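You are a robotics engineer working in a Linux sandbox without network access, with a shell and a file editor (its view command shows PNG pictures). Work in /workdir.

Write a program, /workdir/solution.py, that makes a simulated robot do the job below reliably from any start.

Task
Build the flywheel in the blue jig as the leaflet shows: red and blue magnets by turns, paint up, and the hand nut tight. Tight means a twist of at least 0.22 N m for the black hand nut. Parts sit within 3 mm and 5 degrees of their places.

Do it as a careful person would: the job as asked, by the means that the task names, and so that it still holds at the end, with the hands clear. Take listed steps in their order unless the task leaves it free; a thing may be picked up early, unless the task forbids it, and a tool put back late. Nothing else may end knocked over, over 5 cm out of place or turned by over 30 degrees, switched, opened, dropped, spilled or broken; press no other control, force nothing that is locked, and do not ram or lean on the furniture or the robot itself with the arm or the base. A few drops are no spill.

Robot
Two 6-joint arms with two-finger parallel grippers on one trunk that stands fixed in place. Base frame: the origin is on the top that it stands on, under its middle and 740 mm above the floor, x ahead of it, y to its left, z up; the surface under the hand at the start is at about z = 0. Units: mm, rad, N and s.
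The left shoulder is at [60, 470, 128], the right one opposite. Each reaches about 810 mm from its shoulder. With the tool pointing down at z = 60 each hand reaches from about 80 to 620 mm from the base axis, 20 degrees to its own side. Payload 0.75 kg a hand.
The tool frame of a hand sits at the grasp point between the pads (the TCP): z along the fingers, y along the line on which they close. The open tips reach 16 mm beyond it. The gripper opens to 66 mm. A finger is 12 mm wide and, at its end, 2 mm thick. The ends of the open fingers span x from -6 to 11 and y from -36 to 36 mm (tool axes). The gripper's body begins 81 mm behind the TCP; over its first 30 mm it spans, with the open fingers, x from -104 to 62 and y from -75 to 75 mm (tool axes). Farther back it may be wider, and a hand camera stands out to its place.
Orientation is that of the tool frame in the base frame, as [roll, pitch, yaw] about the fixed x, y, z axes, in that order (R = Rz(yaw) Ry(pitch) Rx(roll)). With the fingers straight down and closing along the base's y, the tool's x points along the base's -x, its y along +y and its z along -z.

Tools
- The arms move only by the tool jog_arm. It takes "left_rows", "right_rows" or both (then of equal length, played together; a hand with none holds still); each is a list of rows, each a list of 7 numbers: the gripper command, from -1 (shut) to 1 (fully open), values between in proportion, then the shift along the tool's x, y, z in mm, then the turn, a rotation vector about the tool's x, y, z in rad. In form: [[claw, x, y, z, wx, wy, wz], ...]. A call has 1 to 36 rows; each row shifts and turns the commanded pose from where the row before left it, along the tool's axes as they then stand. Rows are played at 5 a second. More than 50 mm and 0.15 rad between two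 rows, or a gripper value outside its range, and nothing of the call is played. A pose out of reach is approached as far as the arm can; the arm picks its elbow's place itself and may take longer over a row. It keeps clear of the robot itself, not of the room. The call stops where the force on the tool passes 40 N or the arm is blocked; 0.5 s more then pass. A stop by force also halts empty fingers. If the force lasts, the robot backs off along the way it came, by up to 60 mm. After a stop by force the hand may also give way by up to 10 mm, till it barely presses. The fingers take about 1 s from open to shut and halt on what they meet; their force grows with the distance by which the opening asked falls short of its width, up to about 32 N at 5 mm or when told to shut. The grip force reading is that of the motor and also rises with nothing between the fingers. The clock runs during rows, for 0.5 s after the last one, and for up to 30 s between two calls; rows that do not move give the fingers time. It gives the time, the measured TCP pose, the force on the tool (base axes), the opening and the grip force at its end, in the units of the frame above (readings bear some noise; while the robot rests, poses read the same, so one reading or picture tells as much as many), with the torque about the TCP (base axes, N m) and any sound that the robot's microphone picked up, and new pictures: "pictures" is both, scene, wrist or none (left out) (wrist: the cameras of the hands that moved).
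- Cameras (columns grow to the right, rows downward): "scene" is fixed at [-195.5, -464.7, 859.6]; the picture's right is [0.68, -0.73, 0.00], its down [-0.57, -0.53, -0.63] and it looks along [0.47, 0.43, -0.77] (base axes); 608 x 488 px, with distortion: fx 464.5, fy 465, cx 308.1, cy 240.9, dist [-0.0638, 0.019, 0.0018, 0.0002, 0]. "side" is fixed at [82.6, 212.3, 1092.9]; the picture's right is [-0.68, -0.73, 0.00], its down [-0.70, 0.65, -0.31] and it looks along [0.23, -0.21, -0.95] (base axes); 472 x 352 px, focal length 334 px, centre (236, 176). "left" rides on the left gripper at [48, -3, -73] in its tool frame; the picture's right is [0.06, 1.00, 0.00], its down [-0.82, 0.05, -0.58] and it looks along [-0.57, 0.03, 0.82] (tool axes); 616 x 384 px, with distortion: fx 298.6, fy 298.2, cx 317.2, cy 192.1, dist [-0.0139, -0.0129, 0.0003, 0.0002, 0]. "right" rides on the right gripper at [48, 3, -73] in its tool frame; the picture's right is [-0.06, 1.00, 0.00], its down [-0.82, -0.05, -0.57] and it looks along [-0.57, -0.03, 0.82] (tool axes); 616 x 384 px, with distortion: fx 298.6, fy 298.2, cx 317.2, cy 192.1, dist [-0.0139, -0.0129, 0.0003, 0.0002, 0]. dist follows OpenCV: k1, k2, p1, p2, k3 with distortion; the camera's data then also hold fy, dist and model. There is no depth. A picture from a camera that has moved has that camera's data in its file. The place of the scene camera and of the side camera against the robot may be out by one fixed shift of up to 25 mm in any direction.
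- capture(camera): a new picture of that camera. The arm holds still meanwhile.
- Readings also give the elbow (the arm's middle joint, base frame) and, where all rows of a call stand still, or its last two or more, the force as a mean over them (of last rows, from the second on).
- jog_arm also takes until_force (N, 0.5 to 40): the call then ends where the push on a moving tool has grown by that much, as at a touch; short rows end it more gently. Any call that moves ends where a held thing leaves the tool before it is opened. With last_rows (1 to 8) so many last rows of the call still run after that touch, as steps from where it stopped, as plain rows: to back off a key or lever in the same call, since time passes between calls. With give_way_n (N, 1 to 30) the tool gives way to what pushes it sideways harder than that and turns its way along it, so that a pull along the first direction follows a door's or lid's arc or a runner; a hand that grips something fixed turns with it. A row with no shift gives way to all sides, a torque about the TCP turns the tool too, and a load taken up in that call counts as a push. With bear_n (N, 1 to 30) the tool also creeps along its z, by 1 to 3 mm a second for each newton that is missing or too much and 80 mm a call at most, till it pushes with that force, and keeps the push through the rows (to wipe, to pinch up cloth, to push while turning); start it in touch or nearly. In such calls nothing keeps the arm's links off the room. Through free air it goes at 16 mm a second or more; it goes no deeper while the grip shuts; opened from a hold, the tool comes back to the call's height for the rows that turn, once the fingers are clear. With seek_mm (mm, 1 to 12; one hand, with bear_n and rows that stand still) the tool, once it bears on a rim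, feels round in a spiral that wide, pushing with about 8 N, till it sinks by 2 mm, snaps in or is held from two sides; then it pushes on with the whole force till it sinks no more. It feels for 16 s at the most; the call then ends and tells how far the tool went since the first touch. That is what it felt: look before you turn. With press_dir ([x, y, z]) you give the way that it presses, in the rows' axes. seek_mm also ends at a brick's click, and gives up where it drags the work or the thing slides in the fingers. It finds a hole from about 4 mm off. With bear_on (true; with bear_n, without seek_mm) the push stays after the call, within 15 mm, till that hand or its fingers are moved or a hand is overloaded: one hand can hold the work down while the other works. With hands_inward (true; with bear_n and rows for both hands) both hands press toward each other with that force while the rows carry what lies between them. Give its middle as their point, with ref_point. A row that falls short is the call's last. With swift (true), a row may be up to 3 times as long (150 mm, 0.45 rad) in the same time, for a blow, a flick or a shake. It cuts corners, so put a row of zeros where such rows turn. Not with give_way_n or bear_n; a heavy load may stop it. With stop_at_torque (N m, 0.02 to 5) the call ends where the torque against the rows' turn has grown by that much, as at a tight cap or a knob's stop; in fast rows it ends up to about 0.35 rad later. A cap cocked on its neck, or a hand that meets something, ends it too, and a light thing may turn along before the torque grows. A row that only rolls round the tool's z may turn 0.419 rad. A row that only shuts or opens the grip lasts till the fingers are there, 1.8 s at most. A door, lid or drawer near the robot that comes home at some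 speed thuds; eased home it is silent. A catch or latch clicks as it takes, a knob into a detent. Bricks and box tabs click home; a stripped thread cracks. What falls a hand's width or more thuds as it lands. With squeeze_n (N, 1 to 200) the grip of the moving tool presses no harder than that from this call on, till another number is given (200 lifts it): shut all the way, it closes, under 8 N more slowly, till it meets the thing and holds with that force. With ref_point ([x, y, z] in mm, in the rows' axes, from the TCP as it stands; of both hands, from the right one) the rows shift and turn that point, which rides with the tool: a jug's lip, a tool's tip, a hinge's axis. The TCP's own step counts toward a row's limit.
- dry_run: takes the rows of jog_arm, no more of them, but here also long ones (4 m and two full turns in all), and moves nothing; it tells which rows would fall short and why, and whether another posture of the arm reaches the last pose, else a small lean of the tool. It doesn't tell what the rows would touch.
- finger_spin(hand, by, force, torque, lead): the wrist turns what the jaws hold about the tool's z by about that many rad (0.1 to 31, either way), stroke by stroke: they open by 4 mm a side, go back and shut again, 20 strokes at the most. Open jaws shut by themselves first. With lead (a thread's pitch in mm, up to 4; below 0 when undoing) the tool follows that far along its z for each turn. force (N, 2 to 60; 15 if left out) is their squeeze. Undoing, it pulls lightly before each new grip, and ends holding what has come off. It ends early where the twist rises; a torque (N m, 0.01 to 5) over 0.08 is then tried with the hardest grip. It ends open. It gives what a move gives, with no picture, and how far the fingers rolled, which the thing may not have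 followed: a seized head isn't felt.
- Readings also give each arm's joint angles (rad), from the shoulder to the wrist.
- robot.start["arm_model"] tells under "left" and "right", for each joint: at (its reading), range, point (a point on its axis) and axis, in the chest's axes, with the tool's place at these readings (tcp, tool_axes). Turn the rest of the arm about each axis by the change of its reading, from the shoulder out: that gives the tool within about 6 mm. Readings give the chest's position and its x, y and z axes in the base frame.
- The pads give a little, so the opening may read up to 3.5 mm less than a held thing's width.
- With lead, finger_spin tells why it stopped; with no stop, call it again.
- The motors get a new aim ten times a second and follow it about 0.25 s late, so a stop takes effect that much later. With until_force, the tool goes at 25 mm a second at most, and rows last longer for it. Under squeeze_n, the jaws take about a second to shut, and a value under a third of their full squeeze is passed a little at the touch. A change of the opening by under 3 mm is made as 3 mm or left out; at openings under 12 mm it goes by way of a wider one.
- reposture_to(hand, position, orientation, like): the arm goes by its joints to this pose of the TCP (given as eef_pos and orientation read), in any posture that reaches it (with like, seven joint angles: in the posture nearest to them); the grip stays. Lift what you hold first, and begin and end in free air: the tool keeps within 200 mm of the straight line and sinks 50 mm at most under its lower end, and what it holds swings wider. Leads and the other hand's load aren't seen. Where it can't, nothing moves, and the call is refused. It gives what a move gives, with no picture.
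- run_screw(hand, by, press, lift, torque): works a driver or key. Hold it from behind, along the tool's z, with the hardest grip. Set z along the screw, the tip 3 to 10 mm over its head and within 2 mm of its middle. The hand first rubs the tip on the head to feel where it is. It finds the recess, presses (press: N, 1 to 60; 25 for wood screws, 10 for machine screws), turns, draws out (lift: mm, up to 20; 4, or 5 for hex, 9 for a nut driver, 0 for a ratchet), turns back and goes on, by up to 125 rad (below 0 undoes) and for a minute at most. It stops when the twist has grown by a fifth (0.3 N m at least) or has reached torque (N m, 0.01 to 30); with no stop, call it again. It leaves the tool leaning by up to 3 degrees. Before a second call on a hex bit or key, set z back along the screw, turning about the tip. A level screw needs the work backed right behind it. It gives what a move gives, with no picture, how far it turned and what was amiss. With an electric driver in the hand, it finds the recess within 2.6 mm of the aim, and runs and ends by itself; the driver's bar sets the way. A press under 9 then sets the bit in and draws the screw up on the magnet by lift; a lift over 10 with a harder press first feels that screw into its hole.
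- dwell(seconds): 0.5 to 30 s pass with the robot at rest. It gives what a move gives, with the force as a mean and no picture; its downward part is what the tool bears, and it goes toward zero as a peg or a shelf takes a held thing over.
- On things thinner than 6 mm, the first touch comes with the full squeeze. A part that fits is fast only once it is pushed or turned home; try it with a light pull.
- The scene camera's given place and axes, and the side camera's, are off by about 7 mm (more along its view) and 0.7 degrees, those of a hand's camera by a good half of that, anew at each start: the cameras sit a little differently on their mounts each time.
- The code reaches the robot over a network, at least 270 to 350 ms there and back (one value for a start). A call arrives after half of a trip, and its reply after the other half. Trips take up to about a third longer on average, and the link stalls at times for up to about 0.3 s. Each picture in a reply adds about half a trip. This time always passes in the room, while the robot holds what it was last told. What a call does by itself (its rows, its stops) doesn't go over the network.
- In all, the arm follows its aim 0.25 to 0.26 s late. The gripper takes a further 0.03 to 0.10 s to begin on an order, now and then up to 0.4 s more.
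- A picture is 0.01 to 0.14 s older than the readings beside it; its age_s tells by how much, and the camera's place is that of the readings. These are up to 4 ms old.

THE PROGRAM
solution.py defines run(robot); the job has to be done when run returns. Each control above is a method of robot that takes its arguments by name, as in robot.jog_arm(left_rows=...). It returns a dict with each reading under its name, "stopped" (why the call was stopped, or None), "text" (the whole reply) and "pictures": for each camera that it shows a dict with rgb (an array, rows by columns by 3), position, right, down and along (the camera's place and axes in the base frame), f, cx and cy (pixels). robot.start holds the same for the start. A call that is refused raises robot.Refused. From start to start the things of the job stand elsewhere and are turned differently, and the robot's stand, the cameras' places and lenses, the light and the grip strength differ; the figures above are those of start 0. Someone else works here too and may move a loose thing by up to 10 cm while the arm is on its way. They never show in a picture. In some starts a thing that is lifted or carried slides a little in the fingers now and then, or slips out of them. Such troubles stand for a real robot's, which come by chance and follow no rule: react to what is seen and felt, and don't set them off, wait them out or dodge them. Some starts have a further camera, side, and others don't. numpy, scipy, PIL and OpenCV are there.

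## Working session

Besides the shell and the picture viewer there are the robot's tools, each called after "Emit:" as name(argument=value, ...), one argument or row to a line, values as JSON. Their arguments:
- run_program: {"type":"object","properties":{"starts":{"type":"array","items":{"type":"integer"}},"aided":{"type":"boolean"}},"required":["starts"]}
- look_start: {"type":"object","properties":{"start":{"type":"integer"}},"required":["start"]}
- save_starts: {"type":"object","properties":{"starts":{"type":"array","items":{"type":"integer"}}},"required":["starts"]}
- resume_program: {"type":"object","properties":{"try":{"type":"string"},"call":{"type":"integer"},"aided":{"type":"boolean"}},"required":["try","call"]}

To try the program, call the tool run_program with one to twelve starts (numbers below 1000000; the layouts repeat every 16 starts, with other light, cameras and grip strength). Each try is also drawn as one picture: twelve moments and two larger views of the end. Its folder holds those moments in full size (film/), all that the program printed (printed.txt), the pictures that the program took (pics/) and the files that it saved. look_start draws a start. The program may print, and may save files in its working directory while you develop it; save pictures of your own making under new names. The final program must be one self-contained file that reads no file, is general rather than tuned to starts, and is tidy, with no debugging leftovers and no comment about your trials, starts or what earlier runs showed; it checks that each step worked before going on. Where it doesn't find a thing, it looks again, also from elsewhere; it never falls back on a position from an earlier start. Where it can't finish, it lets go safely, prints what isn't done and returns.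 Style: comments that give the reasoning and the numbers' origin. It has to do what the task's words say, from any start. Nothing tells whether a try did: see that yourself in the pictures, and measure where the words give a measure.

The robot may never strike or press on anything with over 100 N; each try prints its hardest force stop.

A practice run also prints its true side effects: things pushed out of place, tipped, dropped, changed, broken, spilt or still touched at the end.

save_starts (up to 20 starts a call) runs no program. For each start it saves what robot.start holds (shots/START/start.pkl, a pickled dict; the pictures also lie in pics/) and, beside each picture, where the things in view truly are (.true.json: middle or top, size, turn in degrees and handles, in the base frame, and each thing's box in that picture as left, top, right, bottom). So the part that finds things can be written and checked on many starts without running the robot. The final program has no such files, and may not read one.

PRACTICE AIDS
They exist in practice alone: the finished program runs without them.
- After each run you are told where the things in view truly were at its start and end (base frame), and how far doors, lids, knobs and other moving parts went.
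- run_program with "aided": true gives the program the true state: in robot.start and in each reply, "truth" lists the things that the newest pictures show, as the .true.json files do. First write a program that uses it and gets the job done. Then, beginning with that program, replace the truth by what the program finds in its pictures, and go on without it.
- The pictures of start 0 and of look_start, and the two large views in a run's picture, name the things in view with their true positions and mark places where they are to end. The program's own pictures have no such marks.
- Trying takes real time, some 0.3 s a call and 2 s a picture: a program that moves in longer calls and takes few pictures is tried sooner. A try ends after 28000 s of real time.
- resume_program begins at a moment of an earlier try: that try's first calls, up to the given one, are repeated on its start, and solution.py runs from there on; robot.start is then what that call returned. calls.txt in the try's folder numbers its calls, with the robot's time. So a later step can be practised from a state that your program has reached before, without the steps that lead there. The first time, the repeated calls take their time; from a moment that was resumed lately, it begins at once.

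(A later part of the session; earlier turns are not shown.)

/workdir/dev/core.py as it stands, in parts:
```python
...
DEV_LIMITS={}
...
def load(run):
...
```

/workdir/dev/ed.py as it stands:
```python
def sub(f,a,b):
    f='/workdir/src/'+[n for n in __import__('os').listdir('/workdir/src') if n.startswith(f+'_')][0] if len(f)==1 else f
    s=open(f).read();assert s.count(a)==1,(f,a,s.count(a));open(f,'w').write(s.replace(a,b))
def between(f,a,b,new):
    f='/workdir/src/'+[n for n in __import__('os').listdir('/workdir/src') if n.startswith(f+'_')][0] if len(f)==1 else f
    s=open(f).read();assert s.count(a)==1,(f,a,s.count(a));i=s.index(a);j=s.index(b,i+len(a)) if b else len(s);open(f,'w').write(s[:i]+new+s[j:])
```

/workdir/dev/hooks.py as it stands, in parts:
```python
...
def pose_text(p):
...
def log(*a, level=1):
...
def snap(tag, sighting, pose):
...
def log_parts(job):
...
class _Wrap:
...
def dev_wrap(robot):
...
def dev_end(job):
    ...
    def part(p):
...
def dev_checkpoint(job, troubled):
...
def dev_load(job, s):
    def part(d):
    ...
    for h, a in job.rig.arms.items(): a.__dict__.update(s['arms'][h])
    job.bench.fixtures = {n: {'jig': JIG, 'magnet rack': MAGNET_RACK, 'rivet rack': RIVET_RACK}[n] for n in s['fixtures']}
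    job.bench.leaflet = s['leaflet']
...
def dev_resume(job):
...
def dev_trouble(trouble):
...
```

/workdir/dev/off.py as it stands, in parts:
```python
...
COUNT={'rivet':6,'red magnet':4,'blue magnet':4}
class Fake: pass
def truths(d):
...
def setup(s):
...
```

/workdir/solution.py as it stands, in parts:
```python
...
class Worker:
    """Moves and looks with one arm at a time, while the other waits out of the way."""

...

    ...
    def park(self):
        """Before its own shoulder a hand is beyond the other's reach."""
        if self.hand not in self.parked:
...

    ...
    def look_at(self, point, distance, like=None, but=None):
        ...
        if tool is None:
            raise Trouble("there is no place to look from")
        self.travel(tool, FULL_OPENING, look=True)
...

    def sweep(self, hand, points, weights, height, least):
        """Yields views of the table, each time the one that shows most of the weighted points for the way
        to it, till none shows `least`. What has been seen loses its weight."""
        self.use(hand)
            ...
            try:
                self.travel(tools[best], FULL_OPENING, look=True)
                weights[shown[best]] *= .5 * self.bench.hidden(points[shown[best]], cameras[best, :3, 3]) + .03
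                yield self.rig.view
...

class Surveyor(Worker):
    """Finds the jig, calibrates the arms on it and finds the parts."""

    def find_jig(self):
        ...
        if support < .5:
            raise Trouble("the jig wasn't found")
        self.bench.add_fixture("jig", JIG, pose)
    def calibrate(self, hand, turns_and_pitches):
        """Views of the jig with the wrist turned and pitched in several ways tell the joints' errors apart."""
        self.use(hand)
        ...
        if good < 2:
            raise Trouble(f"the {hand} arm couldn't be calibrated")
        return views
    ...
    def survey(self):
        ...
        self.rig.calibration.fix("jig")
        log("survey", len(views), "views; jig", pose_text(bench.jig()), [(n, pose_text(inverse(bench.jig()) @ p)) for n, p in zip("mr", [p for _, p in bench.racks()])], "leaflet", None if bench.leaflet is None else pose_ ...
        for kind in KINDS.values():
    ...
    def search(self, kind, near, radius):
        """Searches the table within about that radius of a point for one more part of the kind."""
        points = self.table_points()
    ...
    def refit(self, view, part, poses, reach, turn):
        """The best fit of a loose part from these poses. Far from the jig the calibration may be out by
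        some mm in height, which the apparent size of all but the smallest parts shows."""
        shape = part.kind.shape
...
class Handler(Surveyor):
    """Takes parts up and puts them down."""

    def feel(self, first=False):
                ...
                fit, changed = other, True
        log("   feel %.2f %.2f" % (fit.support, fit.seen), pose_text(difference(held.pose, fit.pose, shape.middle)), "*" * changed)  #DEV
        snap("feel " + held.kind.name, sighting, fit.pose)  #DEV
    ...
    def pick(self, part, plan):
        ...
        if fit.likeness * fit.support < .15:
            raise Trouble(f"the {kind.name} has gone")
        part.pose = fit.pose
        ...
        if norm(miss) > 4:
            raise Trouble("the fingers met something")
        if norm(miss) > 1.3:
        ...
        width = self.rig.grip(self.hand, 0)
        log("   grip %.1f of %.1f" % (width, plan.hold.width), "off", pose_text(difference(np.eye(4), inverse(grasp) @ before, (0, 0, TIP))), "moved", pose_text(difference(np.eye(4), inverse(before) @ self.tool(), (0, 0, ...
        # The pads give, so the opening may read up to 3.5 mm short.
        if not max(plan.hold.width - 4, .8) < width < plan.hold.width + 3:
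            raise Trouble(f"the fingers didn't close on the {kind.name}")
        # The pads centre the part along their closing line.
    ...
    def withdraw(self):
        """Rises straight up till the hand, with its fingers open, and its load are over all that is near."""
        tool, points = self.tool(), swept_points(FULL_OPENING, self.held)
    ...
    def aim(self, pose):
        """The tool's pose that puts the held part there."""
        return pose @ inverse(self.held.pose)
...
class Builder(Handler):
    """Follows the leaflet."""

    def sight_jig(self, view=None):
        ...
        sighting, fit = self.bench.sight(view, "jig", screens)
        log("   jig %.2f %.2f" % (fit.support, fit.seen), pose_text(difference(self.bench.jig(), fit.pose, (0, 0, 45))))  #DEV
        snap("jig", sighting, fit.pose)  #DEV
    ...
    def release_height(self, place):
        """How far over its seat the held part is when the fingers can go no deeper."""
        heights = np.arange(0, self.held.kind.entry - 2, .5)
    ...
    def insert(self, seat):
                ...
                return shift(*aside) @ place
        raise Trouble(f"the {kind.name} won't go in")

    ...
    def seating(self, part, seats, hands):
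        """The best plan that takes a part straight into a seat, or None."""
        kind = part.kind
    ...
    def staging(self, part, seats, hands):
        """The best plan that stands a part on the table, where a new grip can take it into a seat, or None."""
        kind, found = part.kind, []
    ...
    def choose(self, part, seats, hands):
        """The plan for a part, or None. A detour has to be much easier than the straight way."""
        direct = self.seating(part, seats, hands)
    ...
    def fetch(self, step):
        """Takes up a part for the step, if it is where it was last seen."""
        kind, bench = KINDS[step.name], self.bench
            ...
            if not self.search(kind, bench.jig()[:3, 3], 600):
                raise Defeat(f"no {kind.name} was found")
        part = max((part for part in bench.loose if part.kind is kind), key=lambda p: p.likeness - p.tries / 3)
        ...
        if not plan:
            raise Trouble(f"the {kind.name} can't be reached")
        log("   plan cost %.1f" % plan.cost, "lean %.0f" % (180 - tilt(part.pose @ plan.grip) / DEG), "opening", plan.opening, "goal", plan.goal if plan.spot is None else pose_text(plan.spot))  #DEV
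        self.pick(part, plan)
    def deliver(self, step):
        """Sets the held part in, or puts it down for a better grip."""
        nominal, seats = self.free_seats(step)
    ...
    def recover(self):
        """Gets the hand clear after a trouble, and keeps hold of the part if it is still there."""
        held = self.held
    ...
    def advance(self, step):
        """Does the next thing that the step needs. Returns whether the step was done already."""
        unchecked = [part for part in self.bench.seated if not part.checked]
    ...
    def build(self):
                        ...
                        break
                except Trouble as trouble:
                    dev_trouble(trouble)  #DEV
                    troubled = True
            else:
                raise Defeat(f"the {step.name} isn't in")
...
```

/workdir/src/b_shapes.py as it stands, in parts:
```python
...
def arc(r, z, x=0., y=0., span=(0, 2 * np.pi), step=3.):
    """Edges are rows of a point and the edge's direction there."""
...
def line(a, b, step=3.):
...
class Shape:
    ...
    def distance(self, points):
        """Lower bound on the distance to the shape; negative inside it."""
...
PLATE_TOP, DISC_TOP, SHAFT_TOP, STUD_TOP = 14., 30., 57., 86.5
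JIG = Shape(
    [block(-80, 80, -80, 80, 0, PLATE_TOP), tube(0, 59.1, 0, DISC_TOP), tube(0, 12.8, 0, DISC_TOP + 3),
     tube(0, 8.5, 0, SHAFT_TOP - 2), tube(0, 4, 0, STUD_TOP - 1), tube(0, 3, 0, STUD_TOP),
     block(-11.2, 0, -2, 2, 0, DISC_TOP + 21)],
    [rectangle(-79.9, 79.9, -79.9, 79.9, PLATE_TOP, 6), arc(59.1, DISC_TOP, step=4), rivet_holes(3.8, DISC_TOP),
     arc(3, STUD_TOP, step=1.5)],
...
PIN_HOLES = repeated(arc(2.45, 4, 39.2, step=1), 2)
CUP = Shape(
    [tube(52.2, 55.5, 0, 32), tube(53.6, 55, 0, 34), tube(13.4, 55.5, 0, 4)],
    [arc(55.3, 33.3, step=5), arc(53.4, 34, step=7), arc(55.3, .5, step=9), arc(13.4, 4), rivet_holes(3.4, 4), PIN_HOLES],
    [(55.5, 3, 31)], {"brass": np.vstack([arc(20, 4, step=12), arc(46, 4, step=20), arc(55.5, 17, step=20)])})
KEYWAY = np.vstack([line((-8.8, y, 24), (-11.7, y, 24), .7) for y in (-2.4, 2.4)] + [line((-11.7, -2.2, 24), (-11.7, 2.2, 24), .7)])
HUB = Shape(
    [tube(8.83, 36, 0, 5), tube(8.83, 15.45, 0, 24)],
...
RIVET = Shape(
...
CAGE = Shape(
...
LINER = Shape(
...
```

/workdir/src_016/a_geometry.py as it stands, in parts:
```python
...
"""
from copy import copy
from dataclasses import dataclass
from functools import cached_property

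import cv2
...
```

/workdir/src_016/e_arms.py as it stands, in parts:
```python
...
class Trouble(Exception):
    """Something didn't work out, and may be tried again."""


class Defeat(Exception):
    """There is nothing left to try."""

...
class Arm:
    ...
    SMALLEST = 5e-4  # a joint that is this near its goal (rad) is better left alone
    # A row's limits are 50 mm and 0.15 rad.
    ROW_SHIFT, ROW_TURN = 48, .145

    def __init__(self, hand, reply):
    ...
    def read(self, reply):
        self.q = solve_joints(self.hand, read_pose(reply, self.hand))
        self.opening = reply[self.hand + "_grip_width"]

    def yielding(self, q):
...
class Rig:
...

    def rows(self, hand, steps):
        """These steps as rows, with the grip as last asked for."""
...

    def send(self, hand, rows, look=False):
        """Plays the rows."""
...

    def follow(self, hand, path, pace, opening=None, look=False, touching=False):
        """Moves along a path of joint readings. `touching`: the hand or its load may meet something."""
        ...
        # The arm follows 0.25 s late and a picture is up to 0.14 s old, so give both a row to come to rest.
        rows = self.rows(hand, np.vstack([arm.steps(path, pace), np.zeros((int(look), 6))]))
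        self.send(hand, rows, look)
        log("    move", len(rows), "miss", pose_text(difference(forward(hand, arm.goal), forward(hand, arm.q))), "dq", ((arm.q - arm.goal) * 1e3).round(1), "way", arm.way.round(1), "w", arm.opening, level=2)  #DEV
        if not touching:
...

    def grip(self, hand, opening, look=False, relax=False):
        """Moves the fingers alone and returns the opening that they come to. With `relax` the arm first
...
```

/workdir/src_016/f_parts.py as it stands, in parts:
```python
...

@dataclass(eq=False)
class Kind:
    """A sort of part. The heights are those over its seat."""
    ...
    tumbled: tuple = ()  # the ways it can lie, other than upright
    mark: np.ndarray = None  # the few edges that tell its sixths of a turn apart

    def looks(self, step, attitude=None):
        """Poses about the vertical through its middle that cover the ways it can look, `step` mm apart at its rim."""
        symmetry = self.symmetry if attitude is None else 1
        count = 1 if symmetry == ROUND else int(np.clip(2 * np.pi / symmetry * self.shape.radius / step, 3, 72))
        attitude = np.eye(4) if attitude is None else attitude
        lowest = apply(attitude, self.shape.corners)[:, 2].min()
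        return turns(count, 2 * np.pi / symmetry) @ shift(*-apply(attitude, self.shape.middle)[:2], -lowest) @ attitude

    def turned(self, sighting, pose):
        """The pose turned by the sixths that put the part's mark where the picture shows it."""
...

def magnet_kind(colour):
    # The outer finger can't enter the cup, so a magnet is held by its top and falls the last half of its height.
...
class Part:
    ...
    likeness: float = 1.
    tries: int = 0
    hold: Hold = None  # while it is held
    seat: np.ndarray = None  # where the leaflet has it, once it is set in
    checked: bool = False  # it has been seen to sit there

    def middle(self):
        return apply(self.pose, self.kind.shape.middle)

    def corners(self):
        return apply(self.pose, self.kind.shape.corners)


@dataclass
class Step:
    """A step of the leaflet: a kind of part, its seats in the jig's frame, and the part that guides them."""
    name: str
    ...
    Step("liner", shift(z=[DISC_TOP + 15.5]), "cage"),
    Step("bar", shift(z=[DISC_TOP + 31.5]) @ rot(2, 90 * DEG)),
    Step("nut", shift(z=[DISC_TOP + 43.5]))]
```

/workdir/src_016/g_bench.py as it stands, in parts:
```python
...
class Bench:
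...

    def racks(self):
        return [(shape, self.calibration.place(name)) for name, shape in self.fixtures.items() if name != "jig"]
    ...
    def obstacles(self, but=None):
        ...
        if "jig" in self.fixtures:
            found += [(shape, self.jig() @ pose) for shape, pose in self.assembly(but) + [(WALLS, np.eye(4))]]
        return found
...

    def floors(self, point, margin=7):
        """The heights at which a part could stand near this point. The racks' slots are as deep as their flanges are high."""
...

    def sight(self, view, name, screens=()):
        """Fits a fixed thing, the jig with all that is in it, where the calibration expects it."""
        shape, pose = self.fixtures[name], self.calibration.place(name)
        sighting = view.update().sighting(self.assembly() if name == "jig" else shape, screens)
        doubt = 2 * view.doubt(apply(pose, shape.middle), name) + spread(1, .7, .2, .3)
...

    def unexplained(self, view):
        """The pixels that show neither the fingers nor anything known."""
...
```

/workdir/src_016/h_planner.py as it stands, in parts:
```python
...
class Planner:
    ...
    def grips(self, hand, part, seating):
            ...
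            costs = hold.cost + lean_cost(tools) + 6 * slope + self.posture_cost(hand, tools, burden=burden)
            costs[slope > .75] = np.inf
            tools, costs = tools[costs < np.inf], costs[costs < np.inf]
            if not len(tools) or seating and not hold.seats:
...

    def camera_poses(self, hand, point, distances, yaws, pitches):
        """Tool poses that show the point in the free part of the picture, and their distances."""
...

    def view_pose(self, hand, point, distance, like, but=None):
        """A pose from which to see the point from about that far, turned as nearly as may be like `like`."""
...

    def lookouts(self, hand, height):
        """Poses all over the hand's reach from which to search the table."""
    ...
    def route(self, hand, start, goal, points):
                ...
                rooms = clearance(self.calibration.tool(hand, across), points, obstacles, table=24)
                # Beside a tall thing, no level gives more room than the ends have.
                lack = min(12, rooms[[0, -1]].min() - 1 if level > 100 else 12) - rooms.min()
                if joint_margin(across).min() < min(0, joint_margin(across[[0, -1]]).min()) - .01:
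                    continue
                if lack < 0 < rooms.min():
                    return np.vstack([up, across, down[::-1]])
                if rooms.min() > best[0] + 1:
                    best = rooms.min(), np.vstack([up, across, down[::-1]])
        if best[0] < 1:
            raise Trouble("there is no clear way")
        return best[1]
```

```bash
cd /workdir/dev; python3 - <<'E'
from ed import *
# ---- arms
sub('e','''    # A row's limits are 50 mm and 0.15 rad.
    ROW_SHIFT, ROW_TURN = 48, .145
''','''    # A row's limits are 50 mm and 0.15 rad, or 0.419 rad where it only rolls.
    ROW_SHIFT, ROW_TURN, ROW_ROLL = 48, .145, .4
''')
sub('e','''        self.opening = reply[self.hand + "_grip_width"]
''','''        self.opening, self.twist = reply[self.hand + "_grip_width"], reply[self.hand + "_moment"][2]
''')
between('e','    def send(self, hand, rows, look=False):','    def follow(','''    def send(self, hand, steps, look=False, **stops):
        """Plays these steps with the grip as last asked for. Returns whether one of the given stops ended them."""
        arm = self.arms[hand]
        rows = np.c_[np.full(len(steps), np.clip(2 * arm.asked / FULL_OPENING - 1, -1, 1)), steps].tolist()
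        for first in range(0, len(rows), 36):
            shown = {"pictures": "wrist"} if look and first + 36 >= len(rows) else {}
            try:
                reply = self.robot.jog_arm(**{hand + "_rows": rows[first:first + 36]}, **shown, **stops)
            except self.robot.Refused as refusal:
                arm.start_anew()
                raise Trouble(f"a move was refused: {refusal}") from None
            self.take_in(hand, reply)
            if reply["stopped"]:
                arm.start_anew()
                if stops and "torque" in reply["stopped"]:
                    return True
                raise Trouble(f"the arm stopped: {reply['stopped']}")
        return False

''')
between('e','    def rows(self, hand, steps):','    def send(','')
sub('e','''        rows = self.rows(hand, np.vstack([arm.steps(path, pace), np.zeros((int(look), 6))]))
        self.send(hand, rows, look)
''','''        rows = np.vstack([arm.steps(path, pace), np.zeros((int(look), 6))])
        self.send(hand, rows, look)
''')
between('e','    def grip(self, hand, opening, look=False, relax=False):',None,'''    def roll(self, hand, angle, lead=0., look=False, **stops):
        """Turns the last joint alone, and follows a thread of that lead (mm a turn)."""
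        arm, count = self.arms[hand], int(abs(angle) / Arm.ROW_ROLL) + 1
        step = np.array([0, 0, lead / (2 * np.pi), 0, 0, 1]) * angle
        arm.sent = arm.sent @ shift(z=step[2]) @ rot(2, angle)
        return self.send(hand, np.vstack([np.tile(step / count, (count, 1)), np.zeros(6)]), look, **stops)

    def grip(self, hand, opening, look=False):
        """Moves the fingers alone and returns the opening that they come to."""
        self.arms[hand].asked = opening
        self.send(hand, np.zeros((1, 6)), look)
        return self.arms[hand].opening

    def look(self, hand):
        self.grip(hand, self.arms[hand].asked, look=True)
        return self.view
''')

# ---- parts
sub('f','''    mark: np.ndarray = None  # the few edges that tell its sixths of a turn apart
''','''    mark: np.ndarray = None  # the few edges that tell its sixths of a turn apart
    tops: np.ndarray = None  # points at which it can be pressed home

    @property
    def large(self):
        return self.shape.radius > 30

    def rise(self, pose):
        """How high the highest point of its underside is, in a pose that is about upright."""
        return (apply(pose, self.shape.corners)[:, 2] - self.shape.corners[:, 2]).max()
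''')
between('f','def magnet_kind(colour):','@dataclass(eq=False)\nclass Part:','''def ring_of(radius, z, count, first=0.):
    return apply(rot(2, first * DEG) @ turns(count), (radius, 0, z))


def magnet_kind(colour):
    # The outer finger can't enter the cup, so a magnet is held by its top and falls the last half of its height.
    return Kind(colour + " magnet", magnet_shape(colour), colour, 1,
                [Hold((0, 0, 20.5), 6.2, 3.5), Hold((.3, 0, 14), 32.7, 5, (90, 270), seats=False, cost=1)],
                mass=.03, hover=42, entry=28.5, drop=13, tumbled=tuple(rot(1, np.array([90, -90, 180]) * DEG)),
                tops=ring_of(-.5, 24, 1))


KINDS = {kind.name: kind for kind in (
    Kind("cup", CUP, "brass", 2, wall_holds(53.85, 17, 3.3, 7), mass=.57, hover=66, entry=5.7, mark=PIN_HOLES,
         tops=ring_of(27, 4, 6)),
    Kind("cage", CAGE, "green", 8, wall_holds(43.6, 22, 2, 3.5, range(0, 360, 45)), mass=.02, hover=45, entry=30, drop=5,
         tops=ring_of(43.6, 26, 8, 22.5)),
    Kind("bar", BAR, "orange", 2, [Hold((x, 0, 7), 24, 4, (90, 270), cost=abs(x) / 15) for x in (0, -20, 20)],
         mass=.08, hover=38, entry=24, tops=ring_of(22, 12, 2)),
    magnet_kind("red"), magnet_kind("blue"),
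    Kind("hub", HUB, "grey", 1, [Hold((0, 0, 16), 31, 6, ALL_ROUND)], mass=.22, hover=62, entry=23, mark=KEYWAY,
         tops=ring_of(28, 5, 6)),
    Kind("nut", NUT, "black", 6, [Hold((0, 0, 17), 34.5, 8, NOTCHES, spins=True), Hold((0, 0, 17), 34.5, 7, NOTCHES, seats=False)],
         mass=.03, hover=26, entry=10.7, drop=8),
    Kind("liner", LINER, None, ROUND, wall_holds(43.75, 15.2, 7.4, 2.5), mass=.02, hover=32, entry=14.5, drop=4,
         tops=ring_of(44, 16, 12)),
    Kind("rivet", RIVET, None, ROUND, [Hold((0, 0, 19.5), 11, 4.5, ALL_ROUND)], mass=.01, hover=34, entry=17, drop=4,
         tumbled=tuple(rot(1, np.array([80, 180]) * DEG)), tops=ring_of(0, 22, 1)))}


''')
sub('f','''    tries: int = 0
    hold: Hold = None  # while it is held
''','''    tries: int = 0  # at taking it up
    hold: Hold = None  # while it is held
    misses: int = 0  # at setting it in with this hold, or at finding it in its seat
''')
sub('f','''    checked: bool = False  # it has been seen to sit there
''','''    checked: bool = False  # it has been seen to sit there
    tight: bool = False  # of the nut
''')
sub('f','''    Step("bar", shift(z=[DISC_TOP + 31.5]) @ rot(2, 90 * DEG)),
    Step("nut", shift(z=[DISC_TOP + 43.5]))]''','''    Step("bar", shift(z=[DISC_TOP + 31.8]) @ rot(2, 90 * DEG)),
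    Step("nut", shift(z=[DISC_TOP + 43.8]))]''')
E
grep -n "nut\|entered\|over" ../runs/014_start8/out.txt | tail -32 | cut -c1-120; grep -n "check\|down " ../runs/014_start8/out.txt | cut -c1-170
```

```text
684:230 682 TROUBLE the nut won't go in
690:233 686    over [0.2 -0.7 27.6|0.3 -0.1 -0.2]
694:234 688    over [1.0 0.4 17.9|0.4 -0.4 0.1]
698:235 691    entered [0.2 -0.3 11.6|0.1 -0.0 0.0] of 6.5
703:236 693    over [0.4 -0.2 13.8|-0.4 0.0 0.0]
707:237 695    entered [0.7 0.4 12.3|0.7 -0.5 0.0] of 6.5
712:238 697    over [-0.1 -0.1 14.4|-0.0 0.1 0.0]
716:239 699    entered [0.7 1.2 11.8|0.4 -0.1 0.1] of 6.5
721:240 701    over [0.4 -0.4 13.2|-0.2 0.0 0.1]
725:241 703    entered [-0.3 -0.5 10.7|0.2 -0.1 -0.2] of 6.5
729:242 705    over [-0.3 -0.6 16.6|0.1 -0.0 -0.2]
733:243 707    entered [1.2 1.9 12.3|0.3 -0.2 0.1] of 6.5
738:244 709    over [0.4 0.2 15.6|0.0 -0.1 -0.2]
742:245 711    entered [0.4 -0.5 11.3|0.5 -0.2 -0.1] of 6.5
743:245 711 TROUBLE the nut won't go in
749:248 716    over [0.1 0.8 27.4|0.6 -0.2 0.2]
753:249 718    over [0.5 0.7 20.0|0.6 -0.2 -0.2]
757:250 720    entered [0.9 0.7 12.4|0.3 -0.4 -0.1] of 6.5
762:251 722    over [-0.2 -0.2 14.1|-0.4 -0.0 0.0]
766:252 724    entered [0.1 1.5 12.4|0.7 -0.2 0.0] of 6.5
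770:253 726    over [-0.4 0.1 14.7|0.2 0.0 -0.0]
774:254 728    entered [0.4 0.9 11.9|0.0 -0.2 0.1] of 6.5
778:255 730    over [0.1 0.4 17.1|0.2 -0.1 0.2]
782:256 732    entered [-1.2 0.4 12.1|0.8 -0.4 0.1] of 6.5
787:257 734    over [-0.1 -0.9 15.1|-0.4 0.1 -0.1]
791:258 736    entered [0.6 1.9 11.9|0.5 -0.0 -0.3] of 6.5
796:259 738    over [-0.3 -0.3 13.7|-0.1 0.0 0.0]
800:260 740    entered [0.2 -0.5 11.1|0.6 -0.3 -0.0] of 6.5
801:260 740 TROUBLE the nut won't go in
807:263 744    over [-0.2 0.9 27.4|0.7 0.1 0.1]
811:264 746    over [0.8 0.0 16.5|0.3 -0.1 -0.3]
815:265 748    entered [0.5 0.5 12.0|0.2 -0.4 -0.1] of 6.5
88:37 182    put down [0.7 0.1 -1.5|-0.2 -0.0 -0.1]
212:69 252    down [-0.0 -0.8 1.2|-0.3 -0.2 0.0] of 0.0
216:72 259    check jig 0.93 [-0.1 0.4 -0.8|-0.0 0.1 0.0] part 0.65 0.80 1.00 [-0.3 0.4 0.3|0.5 -0.8 0.0]
249:83 294    down [0.1 0.0 0.2|0.4 0.1 -0.0] of 0.0
253:86 300    check jig 0.86 [0.1 -0.5 -0.1|-0.2 -0.0 -0.1] part 0.83 0.84 1.00 [0.3 -0.3 0.0|-0.3 0.2 0.2]
277:95 329    put down [0.5 0.7 -0.6|0.1 -0.2 0.1]
320:108 358    down [-0.9 -0.2 2.7|-0.2 0.2 -0.1] of 2.5
324:111 363    check jig 0.78 [-0.1 -0.2 0.2|0.1 -0.1 0.1] part 0.76 0.72 1.00 [-0.4 0.3 0.2|1.0 -0.1 0.2]
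377:123 397    down [-0.6 1.4 5.2|0.1 -0.1 0.3] of 4.5
381:126 403    check jig 0.79 [0.1 -0.4 0.4|-0.3 -0.1 -0.1] part 0.83 0.76 1.00 [0.4 0.0 0.7|1.2 -0.2 0.2]
415:136 434    down [0.2 0.0 7.7|-0.2 -0.1 0.1] of 6.0
419:139 440    check jig 0.77 [0.1 0.4 -0.7|-0.3 -0.4 0.2] part 0.59 0.50 1.00 [-0.1 0.5 1.3|0.7 0.5 -0.2]
451:149 472    down [0.5 0.0 13.3|0.3 -0.2 -0.1] of 12.0
456:152 477    check jig 0.72 [0.0 -0.2 0.9|-0.2 -0.5 -0.0] part 0.56 0.78 1.00 [0.2 -0.8 2.0|-0.4 0.1 2.3]
488:162 503    down [0.9 0.3 13.7|0.1 0.1 -0.1] of 13.5
492:165 508    check jig 0.58 [0.3 0.1 -0.3|-0.1 -0.1 0.1] part 0.65 0.82 1.00 [0.8 0.6 27.6|-0.0 0.6 -0.6]
526:176 546    down [-0.7 -0.4 11.1|0.0 -0.0 -0.1] of 13.0
534:179 552    check jig 0.64 [0.7 0.1 0.7|-0.4 -0.1 0.3] part 0.64 0.76 1.00 [0.6 -0.8 1.6|1.2 0.5 -0.8]
561:189 583    down [0.5 -0.3 3.8|-0.3 -0.4 -0.1] of 1.0
564:192 589    check jig 0.65 [-0.0 0.8 -1.2|-0.3 -0.2 0.1] part 0.92 0.82 1.00 [-0.1 -1.0 1.0|-0.8 -0.5 0.0]
611:208 630    down [1.6 -0.1 1.2|0.1 -0.4 0.0] of 0.0
614:211 636    check jig 0.64 [-0.1 0.2 1.3|-0.2 -0.1 -0.0] part 0.81 0.80 1.00 [0.0 0.0 1.0|-0.8 0.2 0.0]
```

```bash
cd /workdir/dev; python3 - <<'E'
from ed import *
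sub('g','''    def racks(self):''','''    def built(self, but=None):
        """The jig with all that is in it, in the base frame."""
        return [(shape, self.jig() @ pose) for shape, pose in self.assembly(but)]

    def racks(self):''')
sub('g','''            found += [(shape, self.jig() @ pose) for shape, pose in self.assembly(but) + [(WALLS, np.eye(4))]]''',
'''            found += self.built(but) + [(WALLS, self.jig())]''')
between('g','    def floors(self, point, margin=7):','    def sight(','''    def tops(self, points):
        """How high the jig, what is in it or a rack stands under each of these points."""
        heights = np.arange(1, 75)
        columns = (points[:, None] * (1, 1, 0) + np.outer(heights - .5, UP)).reshape(-1, 3)
        solid = np.zeros(len(columns), bool)
        for shape, pose in self.built() + self.racks():
            if norm((points - apply(pose, shape.middle))[:, :2]).min() < shape.bound:
                solid |= shape.distance(apply(inverse(pose), columns)) < 0
        return (solid.reshape(len(points), -1) * heights).max(1)

    def floors(self, point, thin):
        """The heights at which a part could rest near this point. A thin one stands in
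        a rack's slot, which is as deep as the rack's flanges are high."""
        around = point + grid([-7, 0, 7], [-7, 0, 7], [0])
        tops = self.tops(around)
        for shape, pose in self.racks() * thin:
            tops[shape.distance(apply(inverse(pose), around * (1, 1, 0) + UP)) < 0] = FLANGE_TOP
        return np.unique(tops)

''')
between('g','    def unexplained(self, view):',None,'''    def unexplained(self, view, jig_known=True):
        """The pixels that show neither the fingers nor anything known."""
        picture, mask = view.picture, view.picture.free.copy()
        for shape, pose in self.furniture() + [(p.kind.shape, p.pose) for p in self.loose] + self.built() * jig_known:
            picture.cover(apply(inverse(picture.pose) @ pose, shape.corners), mask, 3)
        return mask

    def clutter(self, view, mask):
        """How surely each pixel of the mask lies among edges of all directions that no fixed thing accounts for."""
        picture, mask = view.picture, mask.copy()
        for shape, pose in self.racks():
            for screw in shape.screws:
                picture.cover(apply(inverse(picture.pose) @ pose, arc(4.5, screw[2], *screw[:2])[:, :3]), mask, 1)
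        for members, pose in self.racks() + [(self.assembly(), self.jig())]:
            sighting = view.sighting(members)
            uv, normals = sighting.drawn(pose, sighting.edges(pose))
            for ends in (uv[:, None] + normals[:, None, ::-1] * [[-4, 4], [4, -4]])[picture.inside(uv)]:
                cv2.polylines(mask, [ends.round().astype(np.int32)], False, 0, 4)
        mask = cv2.erode(mask, np.ones((3, 3)))
        # Grain gives weak edges everywhere; only what stands out of it counts.
        pairs = [cv2.subtract(np.maximum(*picture.edge_maps[k:k + 2]), 70) * mask for k in range(0, DIRECTIONS, 2)]
        near = np.sort([cv2.GaussianBlur(cv2.dilate(pair, np.ones((5, 5))), (0, 0), 3) for pair in pairs], 0)
        return (near[0] // 2 + near[1] // 2) * mask

    def hints(self, view, kind, thorough):
        """Places at which this view may show a part of the kind. A thorough search includes the jig."""
        picture, shape, mask = view.picture, kind.shape, self.unexplained(view)
        radius, height = norm(shape.corners[:, :2]).max(), shape.middle[2]
        if kind.large and not kind.tint:  # a smooth, pale ring gives no hint, so every place is tried
            points = apply(self.jig(), grid(*(np.arange(*ends, radius) for ends in AREA.T), [height]))
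            points = list(points[picture.sees(points)])
        else:
            evidence = picture.colour(kind.tint) * mask if kind.tint else self.clutter(view, mask)
            points = [picture.ground(uv, height) for uv in blobs(picture, evidence, radius, 8 if kind.large else 20)[:10]]
        if thorough and view.share(JIG, self.jig()) > .2:
            for uv in blobs(picture, self.clutter(view, self.unexplained(view, False) - mask), radius, 12)[:8]:
                ray = np.array([picture.ground(uv, z) for z in range(74, 0, -2)])
                points.append(ray[np.argmax(ray[:, 2] < self.tops(ray) + 6)])
        return [p for p in points if self.holds(p) and norm(p - picture.pose[:3, 3]) < 520]

    def standings(self, kind, point, attitude):
        """For each floor near the point, poses that cover the ways a part may look there, upright or in that attitude."""
        looks = kind.looks(5, attitude)
        return [shift(*point[:2], z) @ looks for z in self.floors(point, attitude is None and bool(kind.tumbled))]

    def possible(self, kind, pose):
        """Whether there is room for a part of the kind."""
        corners = apply(pose, kind.shape.corners)
        solid = self.furniture() + self.built() + self.racks() * kind.large
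        return all(shape.distance(apply(inverse(at), corners)).min() > -6 for shape, at in solid if shape is not LEAFLET or self.leaflet is not None)

    def candidates(self, view, kind, thorough=False):
        """What looks like a part of the kind in this view, as (likeness, pose, view). A thorough search includes tumbled ones."""
        shape, found = kind.shape, []
        for point in self.hints(view.update(), kind, thorough):
            sighting = view.sighting(shape, self.screens(point))
            for attitude in (None, *kind.tumbled * thorough):
                likeness, pose = sighting.search(np.vstack(self.standings(kind, point, attitude)), .6 * shape.radius + 4)[0]
                if likeness > .12 and self.possible(kind, pose):
                    found.append((likeness * (1 if attitude is None else .9), pose, view))
        view.picture.forget()
        return found

    def judge(self, kind, candidates, views):
        """The candidates as parts, the likeliest first. Each is judged by all the views
        that have a free sight of it, since stains and shadows fit in few."""
        shape, parts = kind.shape, []
        for likeness, pose, source in sorted(candidates, key=lambda f: -f[0])[:40]:
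            point = apply(pose, shape.middle)
            done = parts + [part for part in self.mistaken + self.loose if part.kind is kind]
            if any(norm((part.middle() - point)[:2]) < .6 * shape.radius + 4 for part in done):
                continue
            screens, marks = self.screens(point), [.3]
            for view in views:
                sighting = view.sighting(shape, screens)
                near = norm(point - sighting.eye) < 520
                if view is source or near and view.share(shape, pose) > .9 and len(sighting.edges(pose)) > 15:
                    marks.append(sighting.slide(pose, 3 + 2 * norm((view.doubt(point) + source.doubt(point))[:3]))[0])
            parts.append(Part(kind, pose, (np.mean(marks) + likeness) / 2))
        for view in views:
            view.picture.forget()
        return [part for part in sorted(parts, key=lambda p: -p.likeness) if part.likeness > .22]
''')
sub('g','''        return all(shape.distance(apply(inverse(at), corners)).min() > -6 for shape, at in solid if shape is not LEAFLET or self.leaflet is not None)''',
'''        return all(shape.distance(apply(inverse(at), corners)).min() > -6 for shape, at in solid)''')

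# ---- planner
between('h','    def view_pose(self','    def lookouts(','''    def view_pose(self, hand, points, distance, like, but=None, slant=0., unlike=()):
        """A pose from which to see the points from about that far, turned as nearly as may be like `like`.
        The line of sight leans by `slant` or more, and differs from those of the cameras `unlike`."""
        middle = points.mean(0)
        tools, distances = self.camera_poses(hand, middle, distance * np.array([1, 1.25, 1.6, 2.1, 2.7]),
                                             np.arange(0, 360, 15) * DEG, np.arange(-20, 61, 10) * DEG)
        eyes = apply(tools, self.calibration.mount(hand)[:3, 3])
        costs = (self.posture_cost(hand, tools, [0]) + 5 * np.log(distances / distance) + lean_cost(tools) / 4
                 + norm(difference(like, tools)[:, 3:]) * (.7 if slant else 2)
                 + 12 * np.maximum(slant - np.arccos(unit(eyes - middle)[:, 2]), 0))
        for camera in unlike:
            costs += 8 * np.maximum(.8 - norm(unit(eyes - middle) - unit(camera[:3, 3] - middle)), 0)
        obstacles = self.bench.obstacles(but)

        def blocked(some):
            hidden = np.array([self.bench.hidden(points, eye, but).mean() for eye in eyes[some]])
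            return room_cost(clearance(tools[some], swept_points(FULL_OPENING), obstacles, table=15), 8, 20) + 6 * hidden

        best = cheapest(costs, blocked, batch=8)[0]
        return None if best is None else tools[best]

    def press_pose(self, hand, point, but):
        """A pose in which the tips of the shut fingers are on the point, or None."""
        tools = shift(*point) @ downward(*grid(np.arange(0, 360, 15), [-10, 0, 10]).T * DEG) @ shift(-PAD_MIDDLE, 0, -TIP)
        rooms = clearance(shift(z=2) @ tools, swept_points(0), self.bench.obstacles(but))
        costs = self.posture_cost(hand, tools) + 4 * lean_cost(tools) + room_cost(rooms, -1, 2.5)
        return tools[costs.argmin()] if costs.min() < np.inf else None

''')
between('h','''                # Beside a tall thing, no level''',None,'''                if joint_margin(across).min() < min(0, joint_margin(across[[0, -1]]).min()) - .01:
                    continue
                # Beside a tall thing, no level gives more room than the ends have.
                ends_room = rooms[[0, -1]].min() if level > 100 else np.inf
                if rooms.min() > max(min(12, ends_room - 1), 0):
                    return np.vstack([up, across, down[::-1]])
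                if rooms.min() > max(best[0], min(0, ends_room - 2)) + 1:
                    best = rooms.min(), np.vstack([up, across, down[::-1]])
        if best[1] is None:
            raise Trouble("there is no clear way")
        return best[1]
''')
E
grep -n -B3 -A3 "no clear way" ../runs/014_start0/out.txt ../runs/014_start9/out.txt | cut -c1-170 | head -30
```

```text
../runs/014_start0/out.txt-69-31 138   part rivet 0.55 (387.7 -388.3 -0.0 t0.0 h0.0)
../runs/014_start0/out.txt-70-31 138   part rivet 0.55 (219.4 -390.6 -0.0 t0.0 h0.0)
../runs/014_start0/out.txt-71-31 138 PART cup (131.7 104.0 -0.5 t0.0 h120.0) ('left', 0.9)
../runs/014_start0/out.txt:72:31 138 TROUBLE there is no clear way
../runs/014_start0/out.txt-73-32 170 ~     move 2 miss [-0.6 -0.6 -1.3|0.2 0.1 -0.1] dq [ -1.1   8.5 -10.6  -1.5   6.3  -1.2] way [0. 0. 0. 0. 0. 0.] w 65.9
../runs/014_start0/out.txt-74-32 170 PART cup (131.7 104.0 -0.5 t0.0 h120.0) ('left', 0.9)
../runs/014_start0/out.txt:75:32 170 TROUBLE there is no clear way
../runs/014_start0/out.txt-76-33 171 ~     move 2 miss [0.1 0.5 0.4|0.1 -0.0 -0.0] dq [ 0.3 -1.6  1.5  0.2  1.1  0.3] way [0. 0. 0. 0. 0. 0.] w 65.9
../runs/014_start0/out.txt-77-33 171 PART cup (131.7 104.0 -0.5 t0.0 h120.0) ('left', 0.9)
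../runs/014_start0/out.txt:78:33 171 TROUBLE there is no clear way
../runs/014_start0/out.txt-79-34 173 ~     move 2 miss [0.7 0.1 0.6|-0.1 0.0 0.0] dq [ 1.4 -0.4 -1.4 -0.2  1.1  0.6] way [0. 0. 0. 0. 0. 0.] w 65.9
../runs/014_start0/out.txt-80-34 173 PART cup (131.7 104.0 -0.5 t0.0 h120.0) ('left', 0.9)
../runs/014_start0/out.txt:81:34 173 TROUBLE there is no clear way
../runs/014_start0/out.txt-82-35 174 ~     move 2 miss [0.1 0.0 0.2|-0.0 -0.0 0.0] dq [ 0.2  0.4 -1.4 -0.1  1.  -0.2] way [0. 0. 0. 0. 0. 0.] w 65.9
../runs/014_start0/out.txt-83-35 174 PART cup (131.7 104.0 -0.5 t0.0 h120.0) ('left', 0.9)
../runs/014_start0/out.txt:84:35 174 TROUBLE there is no clear way
../runs/014_start0/out.txt-85-36 176 ~     move 2 miss [0.1 -0.1 0.2|-0.1 0.0 0.1] dq [ 0.4 -2.2  3.4 -0.3 -3.3 -0.2] way [0. 0. 0. 0. 0. 0.] w 65.9
../runs/014_start0/out.txt-86-36 176 PART cup (131.7 104.0 -0.5 t0.0 h120.0) ('left', 0.9)
../runs/014_start0/out.txt:87:36 176 TROUBLE there is no clear way
../runs/014_start0/out.txt-88-37 178 ~     move 2 miss [0.1 -0.8 -1.2|-0.2 0.0 -0.0] dq [ 0.2 -0.1  4.2 -0.1 -6.9  3.5] way [0. 0. 0. 0. 0. 0.] w 65.9
../runs/014_start0/out.txt-89-37 178 PART cup (131.7 104.0 -0.5 t0.0 h120.0) ('left', 0.9)
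../runs/014_start0/out.txt:90:37 178 TROUBLE there is no clear way
../runs/014_start0/out.txt-91-38 179 ~     move 2 miss [0.0 0.1 -0.1|0.0 -0.0 0.0] dq [ 0.  -0.8  1.9  0.1 -0.9  0.4] way [0. 0. 0. 0. 0. 0.] w 65.9
../runs/014_start0/out.txt-92-38 179 PART cup (131.7 104.0 -0.5 t0.0 h120.0) ('left', 0.9)
../runs/014_start0/out.txt:93:38 179 TROUBLE there is no clear way
../runs/014_start0/out.txt-94-39 181 ~     move 2 miss [0.1 -0.1 0.1|-0.0 -0.1 0.0] dq [-0.5  0.4 -1.7  1.9  0.6 -0.5] way [0. 0. 0. 0. 0. 0.] w 65.9
../runs/014_start0/out.txt-95-39 181 PART cup (131.7 104.0 -0.5 t0.0 h120.0) ('left', 0.9)
../runs/014_start0/out.txt:96:39 181 TROUBLE there is no clear way
../runs/014_start0/out.txt-97-40 186 ~     move 22 miss [-1.0 0.8 -1.5|-0.2 0.5 0.1] dq [ 6.1  3.   2.6 -3.   3.1  4.9] way [ 1. -1.  1.  1.  1.  1.] w 65.9
../runs/014_start0/out.txt-98-40 186 END cpu 48
```

```bash
cd /workdir; cat > src/i_job.py <<'E'


# --------------------------------------------------------------------- job

# Paces in mm a row: an empty hand, a laden one, near things, and into a fit.
BRISK, LADEN, NEAR, GENTLE = 46, 32, 14, 6
# Where a part is tried, aside of where its fit seems to be (mm). The fits' mouths catch it
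# from 0.7 to 1.5 mm off, and the arm lands about 0.7 mm from its aim.
PECKS = np.vstack([np.zeros((3, 2)), ring_of(1, 0, 6)[[0, 3, 1, 4, 2, 5], :2], np.zeros((3, 2))])
# The nut's thread (mm a turn), and the wrist's range for a stroke.
LEAD, STROKE_START, STROKE_END = 1.25, -2.25, 2.75
# The twist to reach, in N m: the 0.22 that is asked for, the wrist's friction of up to 0.15, and a margin.
TIGHT = .55


class Worker:
    """Moves and looks with one arm at a time, while the other waits out of the way."""

    def __init__(self, robot):
        self.robot, self.rig = robot, Rig(robot)
        self.bench = Bench(self.rig.calibration)
        self.planner = Planner(self.rig.calibration, self.bench)
        self.hand, self.parked = "left", set()
        self.held = None
        self.gripped = None  # the held part's fit when it was last seen to move in the fingers

    @property
    def arm(self):
        return self.rig.arms[self.hand]

    def tool(self):
        return self.rig.tool(self.hand)

    def move(self, poses, pace, **options):
        self.rig.straight(self.hand, poses, pace, **options)

    def travel(self, goal, opening=None, look=False):
        points = swept_points(max(self.arm.opening, opening or 0), self.held)
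        path = self.planner.route(self.hand, self.tool(), goal, points)
        self.parked.discard(self.hand)
        self.rig.follow(self.hand, path, LADEN if self.held else BRISK, opening, look)

    def withdraw(self):
        """Rises straight up till the hand, with its fingers open, and its load are over all that is near."""
        tool, points = self.tool(), swept_points(FULL_OPENING, self.held)
        tops = [apply(pose, shape.corners)[:, 2].max() for shape, pose in self.bench.obstacles()
                if shape.distance(apply(inverse(pose), tool[:3, 3] * (1, 1, 0) + UP)) < 40]
        level = min(max(tops, default=0), STUD_TOP + 10) + 12
        self.rig.follow(self.hand, self.planner.raised(self.hand, tool, points, max(level, 40)), NEAR)

    def park(self):
        """Before its own shoulder a hand is beyond the other's reach."""
        if self.hand not in self.parked:
            self.travel(shift(*SHOULDER[self.hand][:2]) @ shift(240, 0, 200) @ downward(0, 0), FULL_OPENING)
            self.parked.add(self.hand)

    def use(self, hand):
        if hand != self.hand:
            self.park()
            self.hand = hand

    def look_at(self, points, distance, like=None, **wishes):
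        like = self.tool() if like is None else like
        tool = self.planner.view_pose(self.hand, np.reshape(points, (-1, 3)), distance, like, **wishes)
        if tool is None:
            raise Trouble("there is no place to look from")
        self.travel(tool, FULL_OPENING, look=True)
        return self.rig.view

    def sweep(self, hand, points, weights, height, least):
        """Yields views of the table, each time the one that shows most of the weighted points for the way
        to it, till none shows `least`. What has been seen loses its weight."""
        self.use(hand)
        picture, tools = self.rig.look(hand).picture, self.planner.lookouts(hand, height)
        cameras = tools @ self.rig.calibration.mount(hand)
        local = apply(inverse(cameras), points)
        uv = picture.pixels(local)
        # A rivet can be made out from up to 130 mm farther than straight below the camera.
        shown = (picture.inside(uv, 20) & (sample(cv2.erode(picture.free, np.ones((25, 25))), uv) > 0)
                 & (norm(local) < height + 200) & (local[..., 2] > 0))
        joints = self.rig.calibration.joints(hand, tools)
        while True:
            gains = shown @ weights
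            best = (gains / (1.5 + (abs(joints - self.arm.q) * (2, 2, 2, 1, 1, 1)).max(1))).argmax()
            if gains[best] < least:
                return
            try:
                self.travel(tools[best], FULL_OPENING, look=True)
                weights[shown[best]] *= .5 * self.bench.hidden(points[shown[best]], cameras[best, :3, 3]) + .03
                yield self.rig.view
            except Trouble as trouble:
                log("sweep:", trouble)  #DEV
                pass
            shown[best] = False


class Surveyor(Worker):
    """Finds the jig, calibrates the arms on it and finds the parts."""

    def find_jig(self):
        pictures = self.robot.start["pictures"]
        for hand in SIDE:
            if not self.rig.place_camera(hand, pictures[hand]):
                self.use(hand)
                self.park()
                self.rig.place_camera(hand, self.rig.look(hand).data)
        fixed = [name for name in ("scene", "side") if name in pictures]
        support, pose = max((self.bench.spot_jig(Picture(pictures[name])) for name in fixed), key=lambda f: f[0])
        if support < .6:
            for hand in SIDE:
                self.use(hand)
                self.park()
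            support, pose = max((self.bench.spot_jig(Picture(self.robot.capture(camera=name)["pictures"][name]))
                                 for name in fixed), key=lambda f: f[0])
        if support < .5:
            raise Defeat("the jig wasn't found")
        self.bench.add_fixture("jig", JIG, pose)

    def calibrate(self, hand, turns_and_pitches):
        """Views of the jig with the wrist turned and pitched in several ways tell the joints' errors apart."""
        self.use(hand)
        views, good = [], 0
        for count, (turn, pitch) in enumerate(np.array(turns_and_pitches * 2) * DEG):
            if count >= len(turns_and_pitches) and good > 2:
                break
            middle = apply(self.bench.jig(), JIG.middle)
            bearing = np.arctan2(*(middle - SHOULDER[hand])[1::-1])
            with suppress(Trouble):
                views.append(self.look_at(middle, 210, downward(bearing + turn, pitch)))
                good += self.bench.measure(views[-1], "jig")
        if good < 2:
            raise Defeat(f"the {hand} arm couldn't be calibrated")
        return views

    def table_points(self):
        points = apply(self.bench.jig(), grid(*(np.arange(*ends, 30) for ends in AREA.T), [10]))
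        return points[clearance(shift(*points.T), np.zeros((1, 4)), self.bench.furniture(), -50) > 0]

    def survey(self):
        bench = self.bench
        self.find_jig()
        views = self.calibrate("right", [(0, -5), (50, 25), (110, 0), (-40, 20), (-100, 0)])
        for aside in (0, -90, 90):
            if bench.leaflet is None:
                with suppress(Trouble):
                    views.append(self.look_at(apply(bench.jig(), (185, aside, 20)), 300, downward(0, 25 * DEG)))
                    bench.find_leaflet(views[-1:])
        points = self.table_points()
        weights = np.ones(len(points))
        for hand in ("right", "left"):
            if hand == "left":
                views += self.calibrate("left", [(0, 0), (-60, 10), (60, 10)])
            for view in self.sweep(hand, points, weights, 170, 9):
                bench.measure(view, "jig")
                views.append(view)
            if hand == "right":
                for name, shape in (("magnet rack", MAGNET_RACK), ("rivet rack", RIVET_RACK)):
                    bench.find_rack(views, name, shape)
                    for view in views if name in bench.fixtures else ():
                        bench.measure(view, name)
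                        view.picture.forget()
        self.rig.calibration.fix("jig")
        log("survey", len(views), "views; jig", pose_text(bench.jig()), [(n, pose_text(inverse(bench.jig()) @ p)) for n, p in zip("mr", [p for _, p in bench.racks()])], "leaflet", None if bench.leaflet is None else pose_text(inverse(bench.jig()) @ bench.leaflet))  #DEV
        for kind in KINDS.values():
            bench.scan(views, kind, sum(len(step.seats) for step in STEPS if step.name == kind.name))
        log_parts(self)  #DEV

    def refit(self, view, part, poses, reach, lean=1, turn=6):
        """The best fit of a loose part from these poses. Far from the jig the calibration may be out by
        some mm in height, which the apparent size of the large parts shows."""
        kind = part.kind
        sighting = view.update().sighting(kind.shape, self.bench.screens(part.middle(), part))
        pose = sighting.search(poses, reach)[0][1]
        fit = sighting.best(shift(z=[-3, 0, 3] if kind.large else [0]) @ pose, 4, spread(2, 1 + kind.large, lean, turn))
        if turn > 2:
            fit.pose = kind.turned(sighting, fit.pose)
        log("   fit", kind.name, "%.2f = %.2f %.2f, %.2f" % (fit.mark, fit.likeness, fit.support, fit.seen), pose_text(fit.pose), pose_text(difference(part.pose, fit.pose, kind.shape.middle)))  #DEV
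        snap("fit %s t%.0f" % (kind.name, tilt(fit.pose) / DEG), sighting, fit.pose)  #DEV
        return fit

    def guesses(self, view, part):
        """Yields a fit for each way that a part may rest, the usual ones first, with how much it counts."""
        kind, fits = part.kind, []
        reach = 14 + .2 * kind.shape.radius
        for attitude in (None, *kind.tumbled):
            for poses in self.bench.standings(kind, part.middle(), attitude):
                fits.append(self.refit(view, part, poses, reach))
                yield fits[-1], 1 if attitude is None else .9
        fits.append(self.refit(view, part, [part.pose], reach))
        yield fits[-1], .85
        for fit in sorted(fits, key=lambda f: -f.mark)[:2]:
            yield self.refit(view, part, kind.leaning(fit.pose), 8, lean=5), .8

    def examine(self, part, like=None):
        """Looks closely at a loose part and fits it anew; returns whether it is there. Where one
        view leaves a doubt, a second one settles it, as a wrong guess has the wrong parallax."""
        distance, guesses = 125 + part.kind.shape.radius, []
        view = self.look_at(part.middle(), distance, like, but=part)
        for fit, weight in self.guesses(view, part):
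            if weight == 1 and fit.mark > .45:
                part.pose, part.likeness = fit.pose, 1 + fit.mark
                return True
            guesses.append((fit.mark * weight, weight, fit.pose))
        guesses = sorted(guesses, key=lambda guess: -guess[0])[:4]
        if guesses[0][0] < .12:
            return False
        middle = apply(guesses[0][2], part.kind.shape.middle)
        view = self.look_at(middle, distance, but=part, slant=25 * DEG, unlike=[view.picture.pose])
        fits = [self.refit(view, part, [pose], 2.5, 1 if weight > .8 else 3, 2) for _, weight, pose in guesses]
        marks = [np.sqrt(first * fit.mark * weight) for (first, weight, _), fit in zip(guesses, fits)]
        log("   marks", np.array(marks))  #DEV
        if max(marks) > .2:
            part.pose, part.likeness = fits[np.argmax(marks)].pose, 1 + max(marks)
        return max(marks) > .2

    def confirm(self, parts):
        """Takes the first of these finds that a closer look bears out into the list of loose parts."""
        for part in parts:
            log("  found", part.kind.name, "%.2f" % part.likeness, pose_text(part.pose))  #DEV
            with suppress(Trouble):
                if self.examine(part):
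                    self.bench.loose.append(part)
                    return True
            self.bench.mistaken.append(part)
        return False

    def search(self, kind, near, radius):
        """Searches the table within about that radius of a point for one more part of the kind."""
        log("SEARCH", kind.name, near, radius)  #DEV
        points, bench = self.table_points(), self.bench
        weights = np.exp(-.5 * (norm(points - near) / radius) ** 4)
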